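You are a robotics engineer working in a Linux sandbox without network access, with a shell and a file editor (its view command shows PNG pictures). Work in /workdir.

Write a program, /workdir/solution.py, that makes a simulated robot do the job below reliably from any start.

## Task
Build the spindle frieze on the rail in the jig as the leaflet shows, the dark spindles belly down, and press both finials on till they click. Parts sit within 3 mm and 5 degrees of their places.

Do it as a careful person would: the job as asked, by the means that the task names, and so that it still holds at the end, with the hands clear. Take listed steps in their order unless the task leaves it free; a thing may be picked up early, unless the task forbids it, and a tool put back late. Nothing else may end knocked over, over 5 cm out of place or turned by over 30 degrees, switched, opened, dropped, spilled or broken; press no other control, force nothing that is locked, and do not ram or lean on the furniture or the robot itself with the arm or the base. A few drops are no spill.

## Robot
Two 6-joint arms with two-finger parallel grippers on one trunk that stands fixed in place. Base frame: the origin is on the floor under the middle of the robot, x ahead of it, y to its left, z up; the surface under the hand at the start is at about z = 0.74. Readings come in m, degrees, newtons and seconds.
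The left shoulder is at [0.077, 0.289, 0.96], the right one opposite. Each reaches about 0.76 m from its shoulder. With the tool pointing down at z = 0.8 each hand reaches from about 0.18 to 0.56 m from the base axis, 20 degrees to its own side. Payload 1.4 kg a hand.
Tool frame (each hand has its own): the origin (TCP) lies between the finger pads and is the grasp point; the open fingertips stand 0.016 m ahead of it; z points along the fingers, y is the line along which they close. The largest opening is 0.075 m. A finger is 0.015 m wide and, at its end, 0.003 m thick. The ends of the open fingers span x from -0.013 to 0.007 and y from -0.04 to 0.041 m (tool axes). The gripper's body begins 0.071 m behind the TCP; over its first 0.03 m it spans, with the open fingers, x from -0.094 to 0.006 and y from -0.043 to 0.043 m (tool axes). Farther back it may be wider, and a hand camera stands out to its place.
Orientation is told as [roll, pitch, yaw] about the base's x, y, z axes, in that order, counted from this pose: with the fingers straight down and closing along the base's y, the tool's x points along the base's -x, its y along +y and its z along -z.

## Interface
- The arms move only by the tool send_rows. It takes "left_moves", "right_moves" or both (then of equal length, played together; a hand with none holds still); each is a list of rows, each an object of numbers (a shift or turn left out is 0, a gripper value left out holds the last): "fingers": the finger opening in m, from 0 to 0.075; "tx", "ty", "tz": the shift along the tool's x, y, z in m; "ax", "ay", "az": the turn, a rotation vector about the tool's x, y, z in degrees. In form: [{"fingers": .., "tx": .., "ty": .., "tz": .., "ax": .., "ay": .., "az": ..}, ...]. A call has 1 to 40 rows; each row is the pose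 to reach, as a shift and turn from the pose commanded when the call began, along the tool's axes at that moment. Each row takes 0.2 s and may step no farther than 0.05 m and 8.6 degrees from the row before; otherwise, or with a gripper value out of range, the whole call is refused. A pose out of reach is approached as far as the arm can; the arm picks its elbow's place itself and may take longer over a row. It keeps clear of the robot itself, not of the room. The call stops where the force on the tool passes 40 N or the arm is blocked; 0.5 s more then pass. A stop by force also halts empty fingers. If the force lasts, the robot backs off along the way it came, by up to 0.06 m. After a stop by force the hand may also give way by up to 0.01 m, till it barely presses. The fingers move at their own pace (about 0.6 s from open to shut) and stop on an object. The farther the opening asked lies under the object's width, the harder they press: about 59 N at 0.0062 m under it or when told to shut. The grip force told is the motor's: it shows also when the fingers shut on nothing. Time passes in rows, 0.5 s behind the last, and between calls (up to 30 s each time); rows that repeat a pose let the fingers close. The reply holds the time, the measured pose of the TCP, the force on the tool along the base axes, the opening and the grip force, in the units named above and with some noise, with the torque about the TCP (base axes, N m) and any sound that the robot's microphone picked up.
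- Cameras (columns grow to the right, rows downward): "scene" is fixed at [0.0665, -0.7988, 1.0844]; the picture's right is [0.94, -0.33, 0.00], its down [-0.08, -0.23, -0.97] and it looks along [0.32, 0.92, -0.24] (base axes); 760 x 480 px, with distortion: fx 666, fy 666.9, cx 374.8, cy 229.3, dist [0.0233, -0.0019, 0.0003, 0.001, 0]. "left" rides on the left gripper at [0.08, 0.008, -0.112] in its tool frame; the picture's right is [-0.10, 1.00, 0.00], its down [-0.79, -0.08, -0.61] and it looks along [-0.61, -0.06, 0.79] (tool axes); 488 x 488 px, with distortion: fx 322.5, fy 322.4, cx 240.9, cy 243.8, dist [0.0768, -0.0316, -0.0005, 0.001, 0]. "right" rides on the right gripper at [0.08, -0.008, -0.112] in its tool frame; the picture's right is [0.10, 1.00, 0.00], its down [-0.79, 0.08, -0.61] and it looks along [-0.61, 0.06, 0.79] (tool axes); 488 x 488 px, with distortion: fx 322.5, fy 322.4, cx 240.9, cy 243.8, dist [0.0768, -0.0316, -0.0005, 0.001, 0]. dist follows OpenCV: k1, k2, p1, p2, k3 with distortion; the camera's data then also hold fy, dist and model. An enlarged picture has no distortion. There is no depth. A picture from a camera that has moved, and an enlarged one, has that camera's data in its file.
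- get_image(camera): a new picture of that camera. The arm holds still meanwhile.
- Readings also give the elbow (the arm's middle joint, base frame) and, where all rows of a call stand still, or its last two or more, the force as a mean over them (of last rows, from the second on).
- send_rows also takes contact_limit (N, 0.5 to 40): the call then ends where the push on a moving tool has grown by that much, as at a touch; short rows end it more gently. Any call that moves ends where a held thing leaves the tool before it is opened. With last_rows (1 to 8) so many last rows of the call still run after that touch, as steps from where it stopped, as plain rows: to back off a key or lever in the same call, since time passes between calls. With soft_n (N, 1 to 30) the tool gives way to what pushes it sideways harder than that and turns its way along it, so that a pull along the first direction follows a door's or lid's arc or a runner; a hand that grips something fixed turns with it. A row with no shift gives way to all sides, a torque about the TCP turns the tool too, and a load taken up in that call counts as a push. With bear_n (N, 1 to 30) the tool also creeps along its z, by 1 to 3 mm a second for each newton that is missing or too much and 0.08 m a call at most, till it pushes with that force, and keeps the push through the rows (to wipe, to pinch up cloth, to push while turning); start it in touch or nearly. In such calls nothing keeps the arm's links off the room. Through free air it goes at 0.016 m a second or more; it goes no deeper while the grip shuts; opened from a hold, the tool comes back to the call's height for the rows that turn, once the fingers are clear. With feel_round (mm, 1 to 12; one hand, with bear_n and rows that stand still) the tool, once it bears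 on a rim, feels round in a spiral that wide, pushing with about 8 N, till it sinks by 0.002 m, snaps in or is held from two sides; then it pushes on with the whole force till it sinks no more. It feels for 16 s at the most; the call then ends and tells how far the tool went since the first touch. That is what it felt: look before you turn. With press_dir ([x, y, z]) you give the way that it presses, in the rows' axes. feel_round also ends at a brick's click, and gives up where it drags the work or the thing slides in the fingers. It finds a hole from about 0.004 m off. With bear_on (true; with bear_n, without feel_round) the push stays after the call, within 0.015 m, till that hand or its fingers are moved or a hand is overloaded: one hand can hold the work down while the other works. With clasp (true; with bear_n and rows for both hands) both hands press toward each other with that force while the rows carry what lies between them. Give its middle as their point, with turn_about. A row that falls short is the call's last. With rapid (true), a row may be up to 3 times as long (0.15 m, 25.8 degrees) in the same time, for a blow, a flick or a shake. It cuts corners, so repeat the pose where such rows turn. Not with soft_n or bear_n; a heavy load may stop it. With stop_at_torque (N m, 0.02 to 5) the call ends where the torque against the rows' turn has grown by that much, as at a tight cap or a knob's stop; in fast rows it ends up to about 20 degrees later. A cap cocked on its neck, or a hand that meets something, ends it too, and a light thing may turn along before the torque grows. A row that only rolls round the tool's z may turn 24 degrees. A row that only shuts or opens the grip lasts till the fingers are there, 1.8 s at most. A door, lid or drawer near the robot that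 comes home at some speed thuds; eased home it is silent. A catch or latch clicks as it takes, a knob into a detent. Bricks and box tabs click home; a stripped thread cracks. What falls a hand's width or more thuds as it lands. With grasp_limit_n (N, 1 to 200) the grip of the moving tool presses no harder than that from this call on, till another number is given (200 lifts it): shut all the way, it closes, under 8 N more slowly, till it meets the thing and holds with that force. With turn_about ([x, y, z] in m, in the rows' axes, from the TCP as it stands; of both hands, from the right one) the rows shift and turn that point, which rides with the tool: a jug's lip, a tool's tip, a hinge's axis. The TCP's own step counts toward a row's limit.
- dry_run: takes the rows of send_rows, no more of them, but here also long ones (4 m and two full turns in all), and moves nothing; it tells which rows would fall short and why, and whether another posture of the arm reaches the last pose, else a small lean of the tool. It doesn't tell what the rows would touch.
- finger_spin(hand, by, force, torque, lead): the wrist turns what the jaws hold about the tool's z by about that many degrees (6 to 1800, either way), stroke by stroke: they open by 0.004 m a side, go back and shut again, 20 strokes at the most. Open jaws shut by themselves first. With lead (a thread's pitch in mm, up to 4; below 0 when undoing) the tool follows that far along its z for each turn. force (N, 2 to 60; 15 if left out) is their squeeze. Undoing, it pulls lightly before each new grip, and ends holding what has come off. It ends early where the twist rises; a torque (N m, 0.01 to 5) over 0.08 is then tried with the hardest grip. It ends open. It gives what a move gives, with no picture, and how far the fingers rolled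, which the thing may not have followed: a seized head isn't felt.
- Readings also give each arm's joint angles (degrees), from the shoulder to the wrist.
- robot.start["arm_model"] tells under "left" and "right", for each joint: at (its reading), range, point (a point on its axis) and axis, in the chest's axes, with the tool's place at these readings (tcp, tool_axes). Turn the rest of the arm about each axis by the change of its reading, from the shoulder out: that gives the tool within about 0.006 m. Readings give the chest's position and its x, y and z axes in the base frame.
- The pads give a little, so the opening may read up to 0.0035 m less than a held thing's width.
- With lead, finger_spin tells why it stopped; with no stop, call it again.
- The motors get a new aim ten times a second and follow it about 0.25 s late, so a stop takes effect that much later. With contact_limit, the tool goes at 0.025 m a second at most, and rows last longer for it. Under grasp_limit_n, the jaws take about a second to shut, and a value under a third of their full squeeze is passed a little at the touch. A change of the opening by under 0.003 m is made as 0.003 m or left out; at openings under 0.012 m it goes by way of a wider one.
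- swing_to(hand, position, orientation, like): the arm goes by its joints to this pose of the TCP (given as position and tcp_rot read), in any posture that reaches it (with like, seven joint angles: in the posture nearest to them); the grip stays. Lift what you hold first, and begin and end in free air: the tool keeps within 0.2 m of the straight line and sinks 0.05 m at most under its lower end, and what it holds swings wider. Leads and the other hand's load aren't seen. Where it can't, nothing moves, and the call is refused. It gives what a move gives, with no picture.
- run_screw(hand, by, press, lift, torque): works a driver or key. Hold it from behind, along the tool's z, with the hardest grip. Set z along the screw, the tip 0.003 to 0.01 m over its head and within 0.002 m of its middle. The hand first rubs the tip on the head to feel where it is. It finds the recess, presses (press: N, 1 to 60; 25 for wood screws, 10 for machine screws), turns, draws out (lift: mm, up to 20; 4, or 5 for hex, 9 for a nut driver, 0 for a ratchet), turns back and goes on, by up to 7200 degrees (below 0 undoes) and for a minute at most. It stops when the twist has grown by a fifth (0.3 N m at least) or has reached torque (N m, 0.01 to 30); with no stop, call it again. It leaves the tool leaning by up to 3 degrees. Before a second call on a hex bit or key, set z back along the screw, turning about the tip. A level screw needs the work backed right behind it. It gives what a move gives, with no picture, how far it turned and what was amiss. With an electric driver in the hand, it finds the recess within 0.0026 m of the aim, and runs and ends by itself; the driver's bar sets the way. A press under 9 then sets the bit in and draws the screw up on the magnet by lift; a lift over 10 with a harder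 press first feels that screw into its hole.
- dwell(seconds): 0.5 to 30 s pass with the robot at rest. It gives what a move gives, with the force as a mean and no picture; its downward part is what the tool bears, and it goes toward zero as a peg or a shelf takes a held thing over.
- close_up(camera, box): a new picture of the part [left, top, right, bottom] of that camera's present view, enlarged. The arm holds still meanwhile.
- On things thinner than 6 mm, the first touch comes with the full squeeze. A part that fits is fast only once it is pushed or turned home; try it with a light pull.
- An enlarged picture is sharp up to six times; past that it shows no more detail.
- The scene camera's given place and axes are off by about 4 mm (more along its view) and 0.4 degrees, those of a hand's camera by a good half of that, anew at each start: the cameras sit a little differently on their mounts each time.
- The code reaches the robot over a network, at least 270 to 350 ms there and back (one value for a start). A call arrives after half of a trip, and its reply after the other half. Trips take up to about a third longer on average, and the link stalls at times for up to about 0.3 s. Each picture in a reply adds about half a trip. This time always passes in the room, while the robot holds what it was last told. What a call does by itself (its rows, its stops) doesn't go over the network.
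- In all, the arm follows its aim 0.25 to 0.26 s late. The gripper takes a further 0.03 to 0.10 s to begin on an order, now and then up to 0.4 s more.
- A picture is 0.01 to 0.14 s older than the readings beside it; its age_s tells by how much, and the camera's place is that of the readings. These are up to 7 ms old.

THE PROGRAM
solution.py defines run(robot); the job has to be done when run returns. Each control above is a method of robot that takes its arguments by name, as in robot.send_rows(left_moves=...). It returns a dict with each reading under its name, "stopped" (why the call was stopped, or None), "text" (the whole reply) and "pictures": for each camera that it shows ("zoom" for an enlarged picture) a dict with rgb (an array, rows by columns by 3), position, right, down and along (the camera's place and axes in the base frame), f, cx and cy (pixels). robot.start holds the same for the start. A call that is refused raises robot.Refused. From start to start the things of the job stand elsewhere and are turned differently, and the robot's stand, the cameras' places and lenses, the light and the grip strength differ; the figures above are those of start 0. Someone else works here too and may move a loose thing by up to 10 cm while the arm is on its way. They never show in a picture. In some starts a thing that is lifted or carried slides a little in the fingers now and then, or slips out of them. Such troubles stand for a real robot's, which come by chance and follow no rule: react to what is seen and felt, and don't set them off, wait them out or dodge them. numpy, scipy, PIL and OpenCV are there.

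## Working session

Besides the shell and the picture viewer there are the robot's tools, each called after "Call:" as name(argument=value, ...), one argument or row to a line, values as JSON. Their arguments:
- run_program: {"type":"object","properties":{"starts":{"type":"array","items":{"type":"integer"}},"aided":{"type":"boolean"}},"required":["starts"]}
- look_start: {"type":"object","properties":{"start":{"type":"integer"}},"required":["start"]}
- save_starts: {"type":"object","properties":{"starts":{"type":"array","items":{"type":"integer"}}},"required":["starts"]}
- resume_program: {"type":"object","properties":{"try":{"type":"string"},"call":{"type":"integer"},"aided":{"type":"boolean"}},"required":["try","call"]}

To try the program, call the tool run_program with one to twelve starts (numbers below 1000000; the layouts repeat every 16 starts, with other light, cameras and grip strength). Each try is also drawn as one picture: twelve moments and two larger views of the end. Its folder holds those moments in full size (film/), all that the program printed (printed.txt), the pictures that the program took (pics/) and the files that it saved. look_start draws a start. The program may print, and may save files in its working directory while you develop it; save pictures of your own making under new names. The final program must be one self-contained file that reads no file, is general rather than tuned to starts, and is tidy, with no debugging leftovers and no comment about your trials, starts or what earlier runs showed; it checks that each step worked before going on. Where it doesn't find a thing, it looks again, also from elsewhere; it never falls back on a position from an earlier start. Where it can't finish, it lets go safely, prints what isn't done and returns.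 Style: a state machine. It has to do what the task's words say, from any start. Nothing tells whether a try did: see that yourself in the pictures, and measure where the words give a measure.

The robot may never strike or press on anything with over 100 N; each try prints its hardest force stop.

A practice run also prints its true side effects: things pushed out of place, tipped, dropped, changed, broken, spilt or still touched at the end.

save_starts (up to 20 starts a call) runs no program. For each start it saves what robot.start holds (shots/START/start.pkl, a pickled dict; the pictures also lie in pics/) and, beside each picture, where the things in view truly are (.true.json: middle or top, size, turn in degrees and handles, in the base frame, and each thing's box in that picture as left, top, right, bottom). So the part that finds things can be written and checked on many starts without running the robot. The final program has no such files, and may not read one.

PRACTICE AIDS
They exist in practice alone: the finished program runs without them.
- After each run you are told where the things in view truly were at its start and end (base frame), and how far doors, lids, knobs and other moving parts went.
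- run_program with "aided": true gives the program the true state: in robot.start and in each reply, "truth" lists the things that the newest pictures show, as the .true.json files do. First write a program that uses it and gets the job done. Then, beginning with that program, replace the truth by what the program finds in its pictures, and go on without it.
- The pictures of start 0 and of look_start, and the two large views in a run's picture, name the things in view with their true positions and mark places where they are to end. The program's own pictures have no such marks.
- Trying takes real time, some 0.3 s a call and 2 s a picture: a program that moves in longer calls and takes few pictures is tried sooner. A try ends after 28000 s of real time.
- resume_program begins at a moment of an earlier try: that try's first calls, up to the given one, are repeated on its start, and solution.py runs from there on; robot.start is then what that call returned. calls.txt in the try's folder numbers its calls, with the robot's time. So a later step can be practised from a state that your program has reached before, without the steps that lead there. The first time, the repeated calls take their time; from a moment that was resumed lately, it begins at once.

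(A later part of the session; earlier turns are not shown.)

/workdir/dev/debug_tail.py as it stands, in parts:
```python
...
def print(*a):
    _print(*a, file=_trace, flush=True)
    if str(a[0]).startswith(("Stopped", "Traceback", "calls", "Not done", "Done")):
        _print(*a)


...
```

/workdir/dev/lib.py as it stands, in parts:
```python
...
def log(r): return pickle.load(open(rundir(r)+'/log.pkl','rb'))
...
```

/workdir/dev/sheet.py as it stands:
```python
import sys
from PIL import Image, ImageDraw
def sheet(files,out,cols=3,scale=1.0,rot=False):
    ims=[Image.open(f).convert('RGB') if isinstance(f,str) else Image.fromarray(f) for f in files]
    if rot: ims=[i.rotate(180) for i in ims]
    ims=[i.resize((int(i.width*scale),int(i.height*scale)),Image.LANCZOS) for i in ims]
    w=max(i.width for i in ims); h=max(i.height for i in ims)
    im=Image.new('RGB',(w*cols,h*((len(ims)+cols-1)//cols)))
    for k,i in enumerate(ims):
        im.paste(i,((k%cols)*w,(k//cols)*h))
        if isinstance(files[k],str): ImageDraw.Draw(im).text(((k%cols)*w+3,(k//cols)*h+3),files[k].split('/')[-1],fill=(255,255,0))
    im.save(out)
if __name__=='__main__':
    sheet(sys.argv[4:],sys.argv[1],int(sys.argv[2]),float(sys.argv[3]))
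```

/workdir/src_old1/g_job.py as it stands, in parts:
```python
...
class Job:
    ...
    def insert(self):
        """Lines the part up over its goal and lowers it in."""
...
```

```bash
cd /workdir; cat src/e_plan.py src/f_bench.py; cat dev/debug_tail.py; cat dev/lib.py
```

```text
# ---------------------------------------------------------------- planning

HOVER = 12 * MM             # a part is carried off and brought in this far clear of its seat
STAND_OFF = 45 * MM         # the fingers come in, and leave, over this length along their own line
TILTS = np.radians(np.arange(0, 80, 5))


class Kind:
    """How a kind of part is gripped and put in (mm).

    Its width between the pads; the spots to hold it by, as height and distance toward the
    hand; how many turns about its upright leave it the same; how deep it goes into its seat;
    the points that have to meet the seat; and how far it stands proud until it is pressed.
    """

    def __init__(self, width, spots, turns, depth, tips, proud=0, heading=0):
        self.width, self.depth, self.proud, self.round = width * MM, depth * MM, proud * MM, turns > 4
        self.opening, self.tips = self.width + 17 * MM, np.array(tips) * MM
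        self.spins = spun(np.arange(turns) * 2 * np.pi / turns)
        height, back = np.repeat(spots, len(TILTS), axis=0).T
        self.tilts = np.tile(TILTS, len(spots))
        grips = pose(np.c_[-back, 0 * back, height] * MM, pointing(self.tilts, 0)) @ place(0, 0, -PAD)
        self.grips = self.spins @ (spun(heading * DEG) @ grips)[:, None]       # by (spot, tilt) and spin
        tilt = self.tilts / DEG
        self.costs = (0.5 * np.abs(tilt - 15) + np.maximum(tilt - 30, 0) * (height + 20) / 100
                      + 0.2 * np.abs(height[0] - height) + 0.3 * np.abs(back))

    def nearest_spin(self, T, like):
        """The pose T, turned as the part's shape allows to match another pose best."""
        turning = T[:3, :3].T @ like[:3, :3]
        angle = np.arctan2(turning[1, 0] - turning[0, 1], turning[0, 0] + turning[1, 1])
        share = 2 * np.pi / len(self.spins)
        return T @ spun(angle if self.round else share * np.round(angle / share))

    def misfit(self, part, T):
        """How far a part is from the pose T: sideways and upward at its worst tip, and its lean."""
        T = self.nearest_spin(T, part.T)
        off = apply(part.T, self.tips) - apply(T, self.tips)
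        return length(off[:, :2]).max(), off[np.abs(off[:, 2]).argmax(), 2], length(twist_between(part.T, T)[3:])


SPINDLE = Kind(19, [(87, 0)], 24, 11, [(0, 0, -11)])
KINDS = {"ball spindle": SPINDLE, "vase spindle": SPINDLE,
         "post": Kind(28, [(80, 0), (68, 0), (55, 0)], 4, 13, [(7, 7, -11), (-7, -7, -11)]),
         "finial": Kind(25, [(15, 0), (18, 0)], 24, 12, [(0, 0, 0)], proud=2),
         "top rail": Kind(36, [(14, 0), (17, 0), (15, 15), (15, 30), (15, 45), (15, -30)], 2, 34,
                          [(0, MORTISE, 0), (0, -MORTISE, 0)], heading=90)}


def clearance(poses, skin, obstacles, horizon=25 * MM):
    """The least room to spare round the skin at each pose."""
    points, room = skin
    world = (points @ poses[:, :3, :3].transpose(0, 2, 1) + poses[:, None, :3, 3]).reshape(-1, 3)
    nearest = np.min([body.distance(world, horizon) for body in obstacles], axis=0)
    return (nearest.reshape(len(poses), -1) - room).min(axis=1)


def pose_cost(arm, stages, skin, obstacles, least_room=2.5 * DEG, least_spare=0.0):
    """Cost of bringing the hand to each pose of the first stage and on through the others (inf: can't)."""
    first = stages[0]
    heading = np.arctan2(-first[:, 0, 1], first[:, 1, 1]) - arm.chain.bearing(first[:, :3, 3])
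    cost = 0.08 * np.abs(np.angle(np.exp(1j * heading))) / DEG
    cost[cost > 10] = np.inf
    room, spare = np.full(len(first), np.inf), np.full(len(first), np.inf)
    for poses in stages:
        live = np.isfinite(cost) & (room > least_room) & (spare > least_spare)
        if live.any():
            room[live] = np.minimum(room[live], arm.reach(poses[live])[1])
            live &= room > least_room
        if live.any():
            spare[live] = np.minimum(spare[live], clearance(poses[live], skin, obstacles))
    cost += 2 * np.maximum(6 - room / DEG, 0) + 3 * np.maximum(2 - spare / MM, 0)
    return np.where((room > least_room) & (spare > least_spare), cost, np.inf)


def grip_stages(tools, kind):
    return [tools, shifted(tools, (kind.depth + HOVER) * UP), tools @ pose(-STAND_OFF * UP)]


def best_grips(arm, part, T, obstacles):
    """For each (height, tilt): the cheapest tool pose to grip the part where it has the pose T, and its cost."""
    kind = KINDS[part.name]
    tools = T @ kind.grips
    cost = pose_cost(arm, grip_stages(tools.reshape(-1, 4, 4), kind), arm.skin(kind.opening),
                     obstacles + [make(part.name, T)]).reshape(tools.shape[:2])
    return tools[np.arange(len(tools)), cost.argmin(axis=1)], cost.min(axis=1)


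def route(arm, goal, obstacles, rng, opening=None):
    """Poses to pass through on a free way to the goal; None if no way is found."""
    start, skin = arm.tool(), arm.skin(opening)
    ends = np.array([start, goal])
    end_spare, end_room = clearance(ends, skin, obstacles), arm.reach(ends)[1]
    ways = [ends]
    for size in np.linspace(0.3, 1.6, 240):
        twists = size * rng.normal([-0.03, 0, 0.05, 0, -0.1, 0], [0.04, 0.04, 0.05, 0, 0.15, 0], (2, 6))
        vias = moved(ends, twists)[rng.permutation([True, rng.random() < 0.6])]
        ways.append(np.array([start, *vias, goal]))
    steps = [length(twist_between(way[:-1], way[1:]) * [1, 1, 1, 0.15, 0.15, 0.15]) for way in ways]
    for k in np.argsort([legs.sum() + 0.03 * len(legs) for legs in steps]):
        way = ways[k]
        path = np.concatenate([glide(A, B, np.linspace(0, 1, int(size / 0.012) + 2))
                               for A, B, size in zip(way[:-1], way[1:], steps[k])])
        from_ends = length(path[:, None, :3, 3] - ends[:, :3, 3])
        needed = np.minimum(12 * MM, (end_spare - 1.5 * MM + 0.15 * np.maximum(from_ends - 0.03, 0)).min(axis=1))
        if (clearance(path, skin, obstacles) >= needed).all() and arm.reach(path)[1].min() >= min(DEG, *end_room):
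            return list(way[1:])
    return None


def viewpoint(arm, point, obstacles, distance=0.26, lean=10, side=0):
    """A tool pose whose camera has the point in the free part of its picture; None if there is none."""
    tilt, swing, far = (a.ravel() for a in np.meshgrid(TILTS[:13], np.radians(np.arange(-75, 76, 15)), [1, 1.2, 1.45]))
    axes = pointing(tilt, arm.chain.bearing(point) + swing)
    rays = axes @ arm.mount[:3, :3] @ unit(np.array([0, -0.4, 1])) * (far * distance)[:, None]
    tools = pose(point - rays - axes @ arm.mount[:3, 3], axes)
    cost = pose_cost(arm, [tools, tools @ pose(15 * MM * UP)], arm.skin(), obstacles)
    cost += 0.4 * np.abs(tilt / DEG - lean) + 0.15 * np.abs(swing / DEG - side) + 30 * (far - 1)
    others = [body for body in obstacles if body.distance(point[None], 0.01)[0] > 5 * MM]
    cost += 30 * (first_hit(others, point, -rays)[0] < 1)
    return tools[cost.argmin()] if np.isfinite(cost.min()) else None


# ---------------------------------------------------------------- what is where

def keep_out(width, length_, z0, z1, x, y, T=None):
    return Body("keep out", [Box(width, length_, z0, z1, x, y)], T=T)


class Bench:
    """The bench as the robot knows it, and the ways of looking at it."""

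    def __init__(self, arms, rng):
        self.arms, self.rng = arms, rng
        self.stand = Body("stand", [Box(270, 900, 500, 865, x=35)]
                          + [Box(130, 130, 865, 1150, x=55, y=y) for y in (300, -300)])
        self.T, self.fixed, self.zones = None, [], []
        self.parts, self.settled = [], []       # settled parts stand in a hole, so their place is exact

    def set_frame(self, T):
        self.T = T
        self.fixed = [make(name, T) for name in ("table", "jig", "racks")]
        self.zones = [keep_out(100, 680, 0, 330, 50, 0, T @ place(72, 0, 0) @ pose(axes=turn([0, 33 * DEG, 0]))),
                      keep_out(600, 300, 0, 90, 100, -580, T), keep_out(600, 300, 0, 500, 100, 720, T)]

    def other(self, arm):
        return self.arms[1 - self.arms.index(arm)]

    def bodies(self, arm):
        """All that the arm's camera may see, the other hand included."""
        other = self.other(arm)
        width = other.opening / MM
        hand = Body("hand", WRIST + [Box(105, width + 48, -58, -25, x=-45), Box(50, width + 24, -25, 16, x=-17)],
                    T=other.tool())
        return self.fixed + self.parts + [self.stand, hand]

    def obstacles(self, arm, but=None):
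        return [body for body in self.bodies(arm) + self.zones if body is not arm.load and body is not but]

    def look(self, arm, touching=False):
        """Takes a picture and places its camera by the fixed things in it."""
        view = arm.picture()
        view.arm = arm
        self.place_camera(view, touching)
        return view

    def place_camera(self, view, touching=False, slack=0.0):
        arm = view.arm
        predicted, load = view.T.copy(), arm.load
        if load is not None:
            load.T = arm.tool() @ arm.hold
        cov = 2 * arm.camera_doubt() + (spread(4, 1) if touching else spread(0.5 + slack / MM, 0.1 + slack * 60))
        edges, information = fit(view, self.bodies(arm), self.fixed[1:] + self.settled, view, cov, self.rng)
        share, count = edges.support()
        view.placed = share > 0.6 and count >= 40
        if not view.placed:
            view.T = predicted
        elif not touching and not slack:
            arm.learn(view, information, cov)
        if load is not None:
            load.T = view.T @ inverse(arm.mount) @ arm.hold
        return view.placed

    def locate(self, view, part, cov):
        """Fits a part to a picture; returns how well it matches, from 0 to 1."""
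        bodies = [body for body in self.bodies(view.arm) if body is not part] + [part]
        edges, _ = fit(view, bodies, [part], part, cov, self.rng)
        share, count = edges.support()
        holes, hole_count = edges.support(holes_only=True)
        if part.name == "top rail" and part not in self.parts:
            share = min(share, holes + 0.2)
        return share * min(1.0, count / 24)

    def best_fit(self, view, part, options, least):
        """Fits a part from several starts, each a pose, a covariance and a bonus; keeps the best if it is good."""
        best, before = (least, part.T), part.T
        for part.T, cov, bonus in options:
            score = self.locate(view, part, cov)
            if score > least:
                best = max(best, (score + bonus, part.T), key=lambda match: match[0])
        part.T = best[1]
        return best[0] if part.T is not before else 0.0

    def follow_load(self, arm, eye, touching):
        """Looks with one arm's camera where the part in a hand truly is; returns whether that worked."""
        view, part = self.look(eye, touching), arm.load
        tool = view.T @ inverse(arm.mount) if eye is arm else arm.tool()
        lever = carried_over(part.T[:3, 3] - apply(tool, PAD * MM * UP))
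        hand = spread(0.1, 0.05) if eye is arm else spread(1.5, 0.3)
        firm, swung = (lever @ (hand + spread([shift, 0.5, shift], [0.5, swing, 0.5], tool[:3, :3])) @ lever.T
                       for shift, swing in ((0.5, 0.6), (2, 5)))
        slid = shifted(part.T, -5 * MM * UP), swung + spread([0, 0, 7], 0), 0
        seen = self.best_fit(view, part, [(part.T, firm, 0.03), slid], 0.55)
        arm.hold = inverse(tool) @ part.T
        return seen > 0 and view.placed

    def free(self, part):
        """Whether no other known part takes up the place of this one."""
        middle = apply(part.T, part.skin.mean(axis=0))[None]
        return all(other.distance(middle, 0.01)[0] > 4 * MM for other in self.parts if other is not part)

    def forget(self, part):
        self.parts = [other for other in self.parts if other is not part]
        self.settled = [other for other in self.settled if other is not part]

    def settle(self, part, T):
        self.forget(part)
        part.T = T
        self.parts.append(part)
        self.settled.append(part)

    def discover(self, view, name):
        """Looks in a picture for a loose part that isn't known yet, and returns it or None."""
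        height = make(name).skin[:, 2].max()
        plan = laid_flat(view, TABLE_HEIGHT + 0.7 * height, self.bodies(view.arm)[1:])
        if name == "top rail":
            guesses = [T for _, T in spot(plan, [make(name)], np.radians(np.arange(-90, 90, 3)))[:2]]
            cov = spread([4, 12, 0.2], [0.1, 0.1, 1.5], guesses[0][:3, :3])
        else:
            guesses = [T for _, T in spot(plan, [make(name)], [0])]
            guesses += [self.T @ place(x, -RACK_Y, RACK_TOP) for x in range(-135, 130, 14)]
            cov = spread([7, 8, 0.2], 0.1)
        part = make(name)
        options = [(T, cov, 0) for T in guesses if view.shows(view.pixels(T[:3, 3]))[0] and self.free(make(name, T))]
        if self.best_fit(view, part, options, 0.78) and self.free(part):
            self.parts.append(part)
            return part
        return None

    def find_frame(self, arm):
        """Finds the jig and the racks in a picture taken from where the arm is."""
        self.fixed = []
        view = arm.picture()
        view.arm = arm
        plan = laid_flat(view, TABLE_HEIGHT + 25 * MM, [self.stand])
        for _, T in spot(plan, [make("jig"), make("racks")], np.radians(np.arange(-20, 21, 2)))[:2]:
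            self.set_frame(T)
            view.T = arm.tool() @ arm.mount
            if self.place_camera(view, slack=8 * MM):
                seen, read = view.T @ inverse(arm.mount), arm.tool()
                # The wrist's roll is read too coarsely to tell a small turn of the bench.
                yaw = turn_vector(T[:3, :3])[2] + twist_between(seen, read)[5]
                yaw = np.sign(yaw) * max(abs(yaw) - 6 * DEG, 0.0)
                tool_on_bench = (inverse(T) @ seen)[:3, 3]
                origin = read[:3, 3] - turn(yaw * UP) @ tool_on_bench
                self.set_frame(pose((origin[0], origin[1], TABLE_HEIGHT), turn(yaw * UP)))
                view.T = arm.tool() @ arm.mount
                return self.place_camera(view)
        return False


# ================= practice-only instrumentation
import pickle, time, traceback, base64, zlib
_LOG = []
np.set_printoptions(precision=1, suppress=True, linewidth=200)
_locate, _place_camera = Bench.locate, Bench.place_camera
_print = print
_trace = open("trace.txt", "w")
_R = [None]
_U = np.r_[[MM] * 3, [DEG] * 3]


def print(*a):
    _print(*a, file=_trace, flush=True)
    if str(a[0]).startswith(("Stopped", "Traceback", "calls", "Not done", "Done")):
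        _print(*a)


def _edges(view, bodies, wanted):
    try:
        e = Edges(view, bodies, wanted)
        e.project()
        off, cl = e.measure(1.0)
        return e.uv.astype(np.float32), e.kind, (np.abs(off) < 1.2) & (cl > .3)
    except Exception:
        return np.zeros((0, 2)), np.zeros(0, int), np.zeros(0, bool)


def _truth_of(view, part, bench):
    name = {"post": "end post", "finial": "acorn finial"}.get(part.name, part.name)
    mid = {"post": 60, "finial": 18, "top rail": 11}.get(part.name, 50)
    truth = getattr(view, "truth", None) or []
    rail = [t for t in truth if t["name"] == "bottom rail"]
    if rail and not hasattr(Bench, "true_origin"):
        Bench.true_origin = np.array([*rail[0]["centre"][:2], .74])
    c = [np.array(t["centre"]) - Bench.true_origin for t in truth if t["name"] == name and "size" in t and hasattr(Bench, "true_origin")]
    if not c:
        return None
    mine = apply(inverse(bench.T) @ part.T, mid * MM * UP)
    return min((mine - x for x in c), key=length) / MM


def locate(self, view, part, cov, *a, **k):
    before = part.T.copy()
    out = _locate(self, view, part, cov, *a, **k)
    bodies = [b for b in self.bodies(view.arm) if b is not part] + [part]
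    _LOG.append(dict(kind="locate", n=view.n, name=part.name, before=before, T=part.T.copy(), score=out, cov=cov, cam=view.T.copy(),
                     edges=_edges(view, bodies, [part]), err=_truth_of(view, part, self), held=part is view.arm.load, bench=self.T))
    return out


def place_camera(self, view, *a, **k):
    before = view.T.copy()
    out = _place_camera(self, view, *a, **k)
    e = _edges(view, self.bodies(view.arm), self.fixed[1:] + self.settled)
    _LOG.append(dict(kind="camera", n=view.n, side=view.arm.side, before=before, T=view.T.copy(), placed=out, edges=e, bench=self.T,
                     blocked=np.packbits(view.blocked), mount=view.arm.mount, opening=view.arm.opening, angles=view.arm.angles, read=view.read,
                     world=[(b.name, b.T.copy(), b in self.settled) for b in self.parts], other=self.other(view.arm).tool(), truth=view.truth,
                     calibrated=view.arm.calibrated))
    if not out:
        print("   !! camera not placed, picture", view.n, len(e[0]), round(float(np.mean(e[2])), 2) if len(e[0]) else 0)
    return out


_picture, _misfit, _best_fit, _bear = Arm.picture, Kind.misfit, Bench.best_fit, Arm.bear_down


def picture(self):
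    view = _picture(self)
    view.n, view.truth = self.robot.calls, self.robot.last.get("truth")
    return view


def misfit(self, part, T):
    out = _misfit(self, part, T)
    print("      misfit %.1f up %.1f lean %.1f" % (out[0] / MM, out[1] / MM, out[2] / DEG))
    return out


def best_fit(self, view, part, options, least):
    k, before = len(_LOG), part.T
    out = _best_fit(self, view, part, options, least)
    scores = [round(e["score"], 2) for e in _LOG[k:] if e["kind"] == "locate"]
    err = _truth_of(view, part, self)
    print("    fit", view.n, view.arm.side[0], part.name, scores if len(scores) < 4 else sorted(scores)[-3:], "moved", twist_between(before, part.T) / _U if len(options) < 3 else "",
          "err", "" if err is None else err)
    return out


def bear_down(self, rest, depth):
    _bear(self, rest, depth)
    print("    bear", self.robot.calls, "F", self.force, "drift", twist_between(rest, self.read) / _U, "cmd", twist_between(self.read, self.commanded) / _U, self.opening)


Bench.locate, Bench.place_camera, Arm.picture, Kind.misfit, Bench.best_fit, Arm.bear_down = locate, place_camera, picture, misfit, best_fit, bear_down
_KNOWN = set()


class _Robot:
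    def __init__(self, robot, start=None, calls=0):
        self._r, self.calls, self.start, self.Refused, self.last = robot, calls, start or robot.start, robot.Refused, robot.start

    def __getattr__(self, name):
        def call(**kw):
            self.calls += 1
            self.last = r = getattr(self._r, name)(**kw)
            _LOG.append(dict(kind="call", n=self.calls, name=name, kw=kw, reply={k: v for k, v in r.items() if k not in ("pictures", "truth")}))
            odd = {k: v for k, v in r.items() if not k.startswith(("left", "right", "chest")) and k not in ("t", "text", "pictures", "truth", "taken", "stops so far") and v is not None}
            if odd:
                print("   [call %d: %s]" % (self.calls, str(odd)[:300]))
            return r
        return call


def _snapshot(job):
    b, idx = job.bench, lambda p: job.bench.parts.index(p) if p in job.bench.parts else None
    return dict(kind="state", n=job.robot.calls, T=b.T, parts=[(p.name, p.T, p in b.settled) for p in b.parts], part=idx(job.part), inspected=job.inspected,
                seats=[(idx(s.part), s.done, s.tries) for s in job.seats], last_seen=dict(job.last_seen), origin=getattr(Bench, "true_origin", None),
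                arms=[{k: getattr(a, k) for k in ("errors", "doubt", "angles", "commanded", "mount", "calibrated", "read", "opening")} for a in job.arms])


def _restore(job, s):
    b = job.bench
    b.set_frame(s["T"])
    b.parts = [make(name, T) for name, T, _ in s["parts"]]
    b.settled = [p for p, x in zip(b.parts, s["parts"]) if x[2]]
    job.part, job.inspected, job.last_seen = None if s["part"] is None else b.parts[s["part"]], s["inspected"], s["last_seen"]
    for seat, (i, done, tries) in zip(job.seats, s["seats"]):
        seat.part, seat.done, seat.tries = None if i is None else b.parts[i], done, tries
    for a, d in zip(job.arms, s["arms"]):
        a.__dict__.update(d)
    if s["origin"] is not None:
        Bench.true_origin = s["origin"]


def _wrap(name):
    inner = getattr(Job, name)

    def state(self):
        if name == "choose":
            _LOG.append(_snapshot(self))
        extra = ""
        if name == "approach":
            tool = self.part.T @ self.grip
            extra = "%s | %s tilt %.0f heading %.0f" % (self.seat, self.arm.side, np.degrees(np.arccos(-tool[2, 2])), np.degrees(np.arctan2(-tool[0, 1], tool[1, 1])))
            if self.seat.part is None and length(self.goal[:3, 3] - (self.bench.T @ self.seat.offset)[:3, 3]) > MM:
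                extra += " stopover"
        if name == "lift":
            extra = "width %.1f" % (self.arm.opening / MM)
        print(name.upper(), self.robot.calls, extra)
        return inner(self)
    setattr(Job, name, state)


for _name in "survey take_stock hunt missing choose approach close lift carry align lower release dropped press check inspect give_up finish".split():
    if hasattr(Job, _name):
        _wrap(_name)


def run(robot):
    t0 = time.time()
    resume = globals().get("_RESUME")
    try:
        if resume:
            start, s = pickle.loads(zlib.decompress(base64.b64decode(resume)))
            robot = _Robot(robot, start, s["n"])
            job = Job(robot)
            _restore(job, s)
            globals().get("_experiment", lambda job: job.run(job.choose))(job)
        else:
            robot = _Robot(robot)
            start = {k: v for k, v in robot.start.items() if k != "truth"}
            start["pictures"] = {k: {**v, "rgb": np.zeros((4, 4, 3), np.uint8)} for k, v in start["pictures"].items()}
            _LOG.append(dict(kind="start", n=0, start=start))
            job = Job(robot)
            job.run(job.survey)
    except Exception:
        print(traceback.format_exc())
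    finally:
        pickle.dump(_LOG, open("log.pkl", "wb"))
        print("calls", robot.calls, "real", round(time.time() - t0), "cpu", round(time.process_time()))
import sys,pickle,time,glob,json,os
sys.path.insert(0,'/workdir/dev')
for f in sorted(glob.glob('/workdir/src/[a-z]_*.py')): exec(compile(open(f).read(),f,'exec'))
from PIL import Image
from sheet import sheet
np.set_printoptions(precision=2,suppress=True,linewidth=220)
def rundir(r): return sorted(glob.glob(f'/workdir/runs/{r}*'))[0]
def log(r): return pickle.load(open(rundir(r)+'/log.pkl','rb'))
def pic(r,n):
    calls=[int(l.split()[0]) for l in open(rundir(r)+'/calls.txt') if l.split() and l.split()[-1] in('get_image','close_up')]
    fs=[f for f in sorted(glob.glob(rundir(r)+'/pics/*.png'),key=lambda f:int(os.path.basename(f).split('_')[0])) if not os.path.basename(f).startswith('000')]
    f=fs[calls.index(n)]; assert len(fs)==len(calls),(len(fs),len(calls))
    c=json.load(open(f[:-3]+'json')); c['rgb']=np.array(Image.open(f).convert('RGB')); return c
def overlay(r,n,L=None,s=1.5,crop=None,gain=1.3):
    L=L or log(r); rgb=pic(r,n)['rgb']; im=cv2.resize(np.clip(rgb*gain,0,255).astype(np.uint8),None,fx=s,fy=s,interpolation=cv2.INTER_CUBIC)
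    ev=[e for e in L if e['n']==n and e['kind'] in('camera','locate')]; cams=[e for e in ev if e['kind']=='camera'][-1:]; locs=[e for e in ev if e['kind']=='locate']
    if len(locs)>3: locs=sorted(locs,key=lambda e:-e['score'])[:3]
    txt=f'{n}'
    for e in cams+locs:
        if e['kind']=='camera':
            b=np.unpackbits(e['blocked'])[:rgb.shape[0]*rgb.shape[1]].reshape(rgb.shape[:2]); m=cv2.resize(b,im.shape[1::-1],interpolation=cv2.INTER_NEAREST)>0; im[m]=np.clip(im[m].astype(int)+[0,0,35],0,255)
            txt+=f" {e['side'][0]} {'ok' if e['placed'] else 'NOT'} {np.mean(e['edges'][2]) if len(e['edges'][2]) else 0:.2f}"
        else: txt+=f" | {e['name'][:4]} {e['score']:.2f}"
        for u,k,ok in zip(*e['edges']):
            x,y=np.round((u+.5)*s-.5).astype(int); im[max(y,0):y+2,max(x,0):x+2]=((0,255,255) if e['kind']=='camera' else (255,255,0)) if ok else (255,0,0)
    if crop: im=np.ascontiguousarray(im[int(crop[1]*s):int(crop[3]*s),int(crop[0]*s):int(crop[2]*s)])
    cv2.putText(im,txt,(4,im.shape[0]-6),0,.5,(255,255,255),1,cv2.LINE_AA)
    return im
def readpose(rep,h): return pose(rep[h+'_position'],Rotation.from_euler('xyz',rep[h+'_tcp_rot'],degrees=True).as_matrix()@np.diag([-1.,1,-1]))
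LAYOUT={0:(.41,-.005),1:(.46,-.005),2:(.51,-.055),3:(.51,-.055),4:(.51,-.005),15:(.51,-.005),5:(.46,.045),6:(.51,.095),7:(.41,.045),8:(.46,.095),9:(.36,-.055),10:(.36,-.005),11:(.36,.095),12:(.41,.095),13:(.46,-.105),14:(.51,.045)}
def offline(k):
    class R: start=pickle.load(open(f'/workdir/shots/{k}/start.pkl','rb'))
    job=Job(R); job.bench.set_frame(pose((*LAYOUT[k],.74))); return job
if __name__=='__main__':
    r=sys.argv[1]; L=log(r); ns=list(map(int,sys.argv[2:]))
    if not ns:
        for e in L:
            if e['kind']=='locate': print(e['n'],e['name'],'held' if e['held'] else '',round(e['score'],2),'at',(inverse(e['bench'])@e['T'])[:3,3]/MM,'moved',twist_between(e['before'],e['T'])/np.r_[[MM]*3,[DEG]*3],'err',e['err'])
    else:
        k=len(ns); sheet([overlay(r,n,L,s=1.5 if k<=4 else 1.0,crop=(0,0,488,400)) for n in ns],'/workdir/pics/a.png',2 if k<=4 else 3)
```

View /workdir/runs/012_start6/film.png

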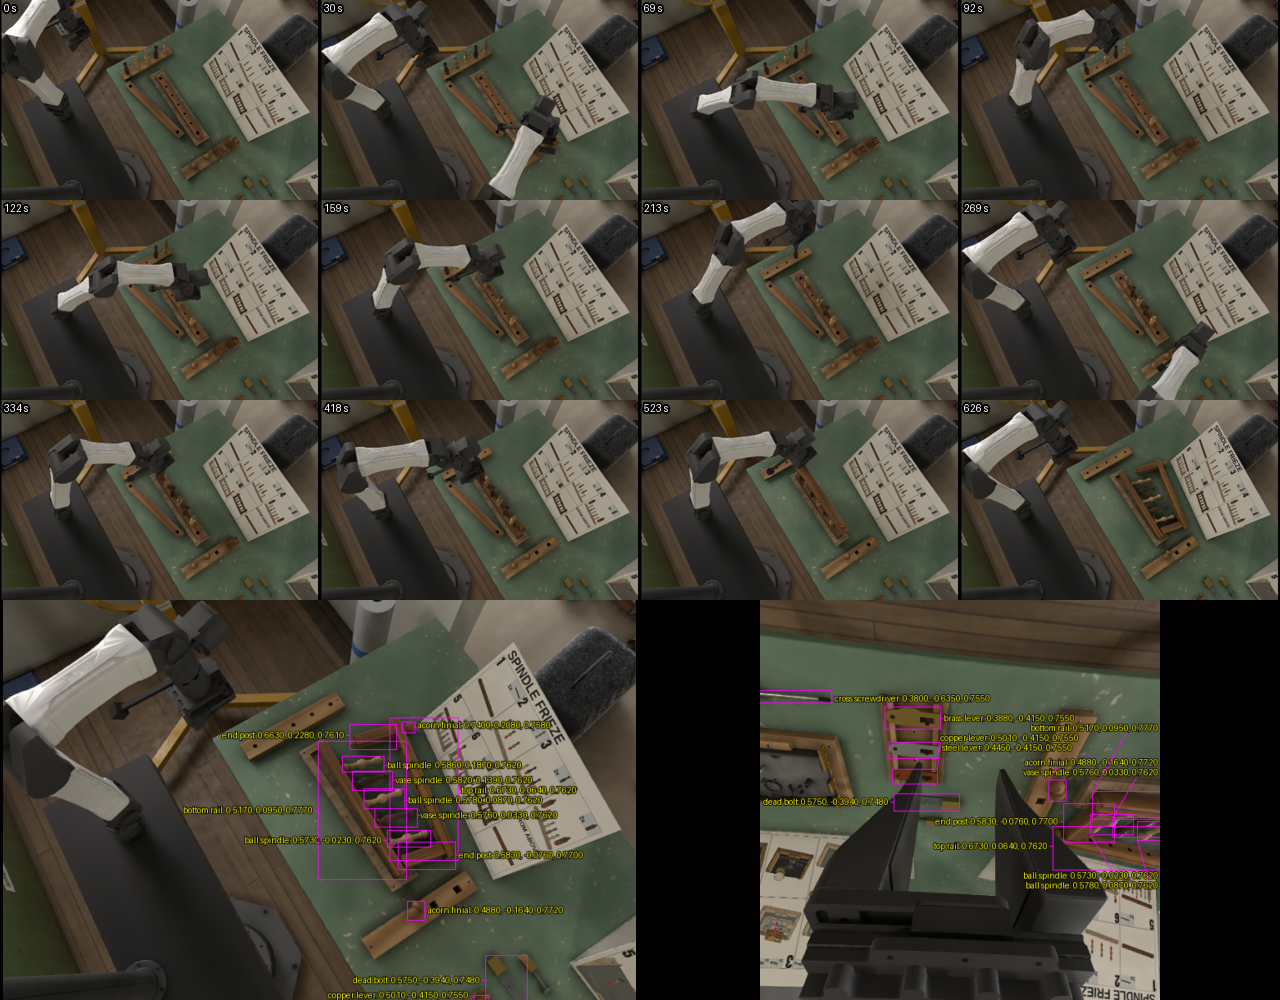

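```bash
cd /workdir; sed -n '/^APPROACH 264/,$p' runs/012_start6/trace.txt | cut -c1-220; python3 dev/lib.py 012_start6 299 300 302 305 307 309 | tail -3; grep -n "" runs/012_start6/calls.txt | sed -n 295,332p | cut -c1-100
```

```text
APPROACH 264 finial at +156 mm along the rail | left tilt 30 heading -60
    fit 267 l finial [0.98] moved [-0.2 -0.4 -0.2 -0.   0.   0. ] err [ 0.1  0.1 -0.2]
    fit 269 l finial [0.95] moved [ 0.3 -0.4 -0.3  0.   0.  -0. ] err [ 0.5 -0.3 -0.6]
CLOSE 269 
LIFT 270 width 23.9
    fit 272 l finial [0.89, 0.88] moved [ 0.   0.2  0.1  0.3 -0.  -0. ] err [-0.  -0.8 -0.6]
CARRY 272 
ALIGN 273 
    fit 274 l finial [0.91, 0.91] moved [ 0.1  0.1 -0.1  0.4 -0.1  0. ] err [-0.7 -0.4 -0.5]
      misfit 3.4 up 9.5 lean 0.7
    fit 276 l finial [0.83, 0.28] moved [-0.2  0.1  0.1  0.1  0.2 -0. ] err [-1.6 -0.1 -0.5]
      misfit 0.4 up 1.5 lean 0.1
LOWER 276 
    fit 278 l finial [0.67, 0.57] moved [-0.2  0.   0.1 -0.   0.2 -0. ] err [-1.2  0.2 -0.5]
      misfit 0.3 up 8.5 lean 0.2
    fit 280 l finial [0.51, 0.29] moved [0. 0. 0. 0. 0. 0.] err [-1.3 -0.7 -0.3]
    fit 283 r finial [0.58, 0.54] moved [ 0.5  0.   0.  -0.1 -0.1  0. ] err [-0.8 -0.7 -0.2]
      misfit 0.3 up 1.8 lean 0.1
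RELEASE 283 
CHECK 285 
    fit 286 l finial [0.93, 0.95] moved [-0.3  0.  -0.  -0.  -0.   0. ] err [-1.1 -0.6 -0.3]
      misfit 0.3 up 1.7 lean 0.1
CHOOSE 286 
APPROACH 286 finial at +156 mm along the rail | left tilt 10 heading 0
    fit 289 l finial [0.98] moved [-0.1  0.1 -0.1 -0.  -0.2  0. ] err [-1.2 -0.9 -0.1]
    fit 291 l finial [0.93] moved [ 0.1  0.2 -0.2  0.1 -0.1 -0. ] err [-0.9 -0.9 -0.2]
    fit 293 l finial [0.9] moved [-0.   0.1 -0.1  0.  -0.   0. ] err [-1.  -0.9 -0.1]
CLOSE 293 
PRESS 294 
    bear 295 F [-2.1  0.1  3.5] drift [-0.3  0.  -0.8  0.1 -0.   0. ] cmd [-0.5  0.6 -2.6  0.   0.4  0.1] 0.0239
    bear 296 F [-4.1  0.9  6.2] drift [-0.2  0.  -1.1  0.1  0.4 -0.1] cmd [-1.3  0.7 -5.3  0.   0.5  0.2] 0.0239
    bear 297 F [ 1.9 -0.6 13.3] drift [-0.5  0.2 -2.1 -0.  -0.1 -0. ] cmd [-1.8  0.6 -7.3  0.1  1.2  0.1] 0.0239
    bear 298 F [-2.5  0.6 14.2] drift [-0.7  0.4 -2.8  0.   0.3 -0. ] cmd [-2.2  0.4 -9.6  0.1  1.3  0.1] 0.0239
   [call 299: {'heard': 'snap'}]
    bear 299 F [ 1.2 -0.1 18.3] drift [-1.   0.4 -3.9  0.   0.3 -0. ] cmd [ -2.4   0.2 -11.5   0.2   1.6   0.1] 0.0239
RELEASE 300 
CHECK 302 
    fit 303 l finial [0.98, 0.98] moved [ -0.4   0.1  -1.3  -0.   -0.2 -60. ] err [-1.5 -0.8 -0.3]
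      misfit 0.4 up 0.7 lean 0.2
CHOOSE 303 
APPROACH 303 finial at -156 mm along the rail | right tilt 25 heading 15
    fit 306 r finial [0.91] moved [-0.2 -0.1  0.  -0.  -0.   0. ] err [-0.4 -0.2  0.1]
    fit 308 r finial [0.85] moved [ 0.4  0.1 -0.2 -0.   0.  -0. ] err [-0.  -0.1 -0.1]
    fit 310 r finial [0.94] moved [ 0.2  0.  -0.2 -0.   0.   0. ] err [ 0.2 -0.  -0.3]
CLOSE 310 
LIFT 311 width 23.9
    fit 313 r finial [1.0, 1.0] moved [-0.   0.4  0.8  0.1  0.2  0. ] err [ 1.  -0.1 -0.6]
CARRY 313 
ALIGN 314 
    fit 315 r finial [0.47, 0.26] moved [0. 0. 0. 0. 0. 0.] err [ 0.2  0.5 -0.3]
    fit 318 l finial [0.5, 0.54] moved [0. 0. 0. 0. 0. 0.] err [ 0.2 -0.5 -0.3]
    fit 321 l finial [0.54, 0.46] moved [0. 0. 0. 0. 0. 0.] err [ 0.2 -0.5 -0.3]
    fit 324 l finial [0.25, 0.25] moved [0. 0. 0. 0. 0. 0.] err [ 0.2 -0.5 -0.3]
Stopped: the finial can't be seen in the hand
GIVE_UP 324 
FINISH 328 
Not done: finial at -156 mm along the rail
calls 330 real 504 cpu 92
295:295 556.2 s send_rows
296:296 557.9 s send_rows
297:297 559.6 s send_rows
298:298 561.2 s send_rows
299:299 562.9 s send_rows
300:300 564.6 s send_rows
301:301 566.8 s send_rows
302:302 568.9 s send_rows
303:303 569.3 s get_image
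304:304 573.9 s send_rows
305:305 577.5 s send_rows
306:306 577.8 s get_image
307:307 580.2 s send_rows
308:308 580.6 s get_image
309:309 582.6 s send_rows
310:310 583.0 s get_image
311:311 585.2 s send_rows
312:312 587.2 s send_rows
313:313 587.6 s get_image
314:314 592.9 s send_rows
315:315 593.2 s get_image
316:316 598.2 s send_rows
317:317 598.6 s get_image
318:318 599.4 s get_image
319:319 601.6 s send_rows
320:320 601.9 s get_image
321:321 602.7 s get_image
322:322 606.0 s send_rows
323:323 606.4 s get_image
324:324 607.1 s get_image
325:325 610.8 s send_rows
326:326 613.5 s send_rows
327:327 615.1 s send_rows
328:328 617.2 s send_rows
329:329 622.0 s send_rows
330:330 625.5 s send_rowsTraceback (most recent call last):
  File "/workdir/dev/lib.py", line 40, in <module>
    k=len(ns); sheet([overlay(r,n,L,s=1.5 if k<=4 else 1.0,crop=(0,0,488,400)) for n in ns],'/workdir/pics/a.png',2 if k<=4 else 3)
                      ~~~~~~~^^^^^^^^^^^^^^^^^^^^^^^^^^^^^^^^^^^^^^^^^^^^^^^^^
  File "/workdir/dev/lib.py", line 15, in overlay
    L=L or log(r); rgb=pic(r,n)['rgb']; im=cv2.resize(np.clip(rgb*gain,0,255).astype(np.uint8),None,fx=s,fy=s,interpolation=cv2.INTER_CUBIC)
                       ~~~^^^^^
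  File "/workdir/dev/lib.py", line 12, in pic
    f=fs[calls.index(n)]; assert len(fs)==len(calls),(len(fs),len(calls))
         ~~~~~~~~~~~^^^
ValueError: 299 is not in list
```

```bash
cd /workdir; python3 dev/lib.py 012_start6 313 315 318 321 324 280; python3 - <<'E'
import sys; sys.path.insert(0,'dev')
from lib import *
L=log('012_start6')
for e in L:
    if e['kind']=='camera' and e['n']>=313:
        t=[x for x in e['truth'] if x['name'] in('top rail','acorn finial')]
        print(e['n'],e['side'],[(x['name'],np.round(x['centre'],3).tolist()) for x in t if 'centre' in x])
    if e['kind']=='call' and e['n']>=314 and e['name']=='send_rows':
        r=e['reply']; k=[k for k in e['kw'] if k.endswith('moves')][0]; h=k[:-6]
        print(e['n'],h,len(e['kw'][k]),r[h+'_position'],r[h+'_tcp_rot'],r[h+'_force'],r['stopped'],r.get('heard'))
E
```

```text
313 right [('top rail', [0.511, 0.096, 0.885]), ('acorn finial', [0.511, 0.252, 0.915]), ('acorn finial', [0.486, -0.166, 0.801])]
314 right 17 [0.5108, -0.0631, 0.9429] [-3.1, -24.8, 32.0] [-2.8, -1.2, -1.8] None None
315 right [('top rail', [0.511, 0.096, 0.885]), ('acorn finial', [0.511, 0.252, 0.915]), ('acorn finial', [0.512, -0.064, 0.939])]
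316 left 16 [0.44, -0.0091, 0.9986] [1.7, -56.4, -41.1] [-2.4, 1.8, -0.8] None None
317 left [('top rail', [0.511, 0.096, 0.885]), ('acorn finial', [0.511, 0.252, 0.915]), ('acorn finial', [0.512, -0.063, 0.939])]
318 left [('top rail', [0.511, 0.096, 0.885]), ('acorn finial', [0.511, 0.252, 0.915]), ('acorn finial', [0.512, -0.063, 0.939])]
319 left 3 [0.4403, -0.0098, 0.9981] [1.7, -56.4, -41.1] [-1.0, 0.2, 1.5] None None
320 left [('top rail', [0.511, 0.096, 0.885]), ('acorn finial', [0.511, 0.252, 0.915]), ('acorn finial', [0.512, -0.063, 0.939])]
321 left [('top rail', [0.511, 0.096, 0.885]), ('acorn finial', [0.511, 0.252, 0.915]), ('acorn finial', [0.512, -0.063, 0.939])]
322 left 9 [0.4812, 0.0102, 1.003] [3.4, -51.3, -72.9] [-3.1, 0.2, -0.5] None None
323 left [('top rail', [0.511, 0.096, 0.885]), ('acorn finial', [0.511, 0.252, 0.915]), ('acorn finial', [0.512, -0.063, 0.939])]
324 left [('top rail', [0.511, 0.096, 0.885]), ('acorn finial', [0.511, 0.252, 0.915]), ('acorn finial', [0.512, -0.063, 0.939])]
325 right 11 [0.4856, -0.1661, 0.8047] [-3.4, -25.3, 17.5] [-0.8, 0.2, -1.8] None None
326 right 9 [0.4858, -0.1667, 0.7823] [-3.4, -24.9, 17.5] [-1.7, 0.3, 2.9] None None
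327 right 3 [0.4857, -0.1667, 0.7823] [-3.4, -24.9, 17.5] [-0.3, 0.4, 2.5] None None
328 right 6 [0.4676, -0.1725, 0.8221] [-3.4, -24.8, 17.5] [0.0, 0.1, 0.0] None None
329 left 19 [0.2846, 0.3644, 1.0207] [1.1, -8.5, -2.4] [-0.6, 0.1, -0.6] None None
330 right 13 [0.2803, -0.3553, 1.0181] [-2.4, -6.5, 2.1] [0.3, 0.2, -1.1] None None
```

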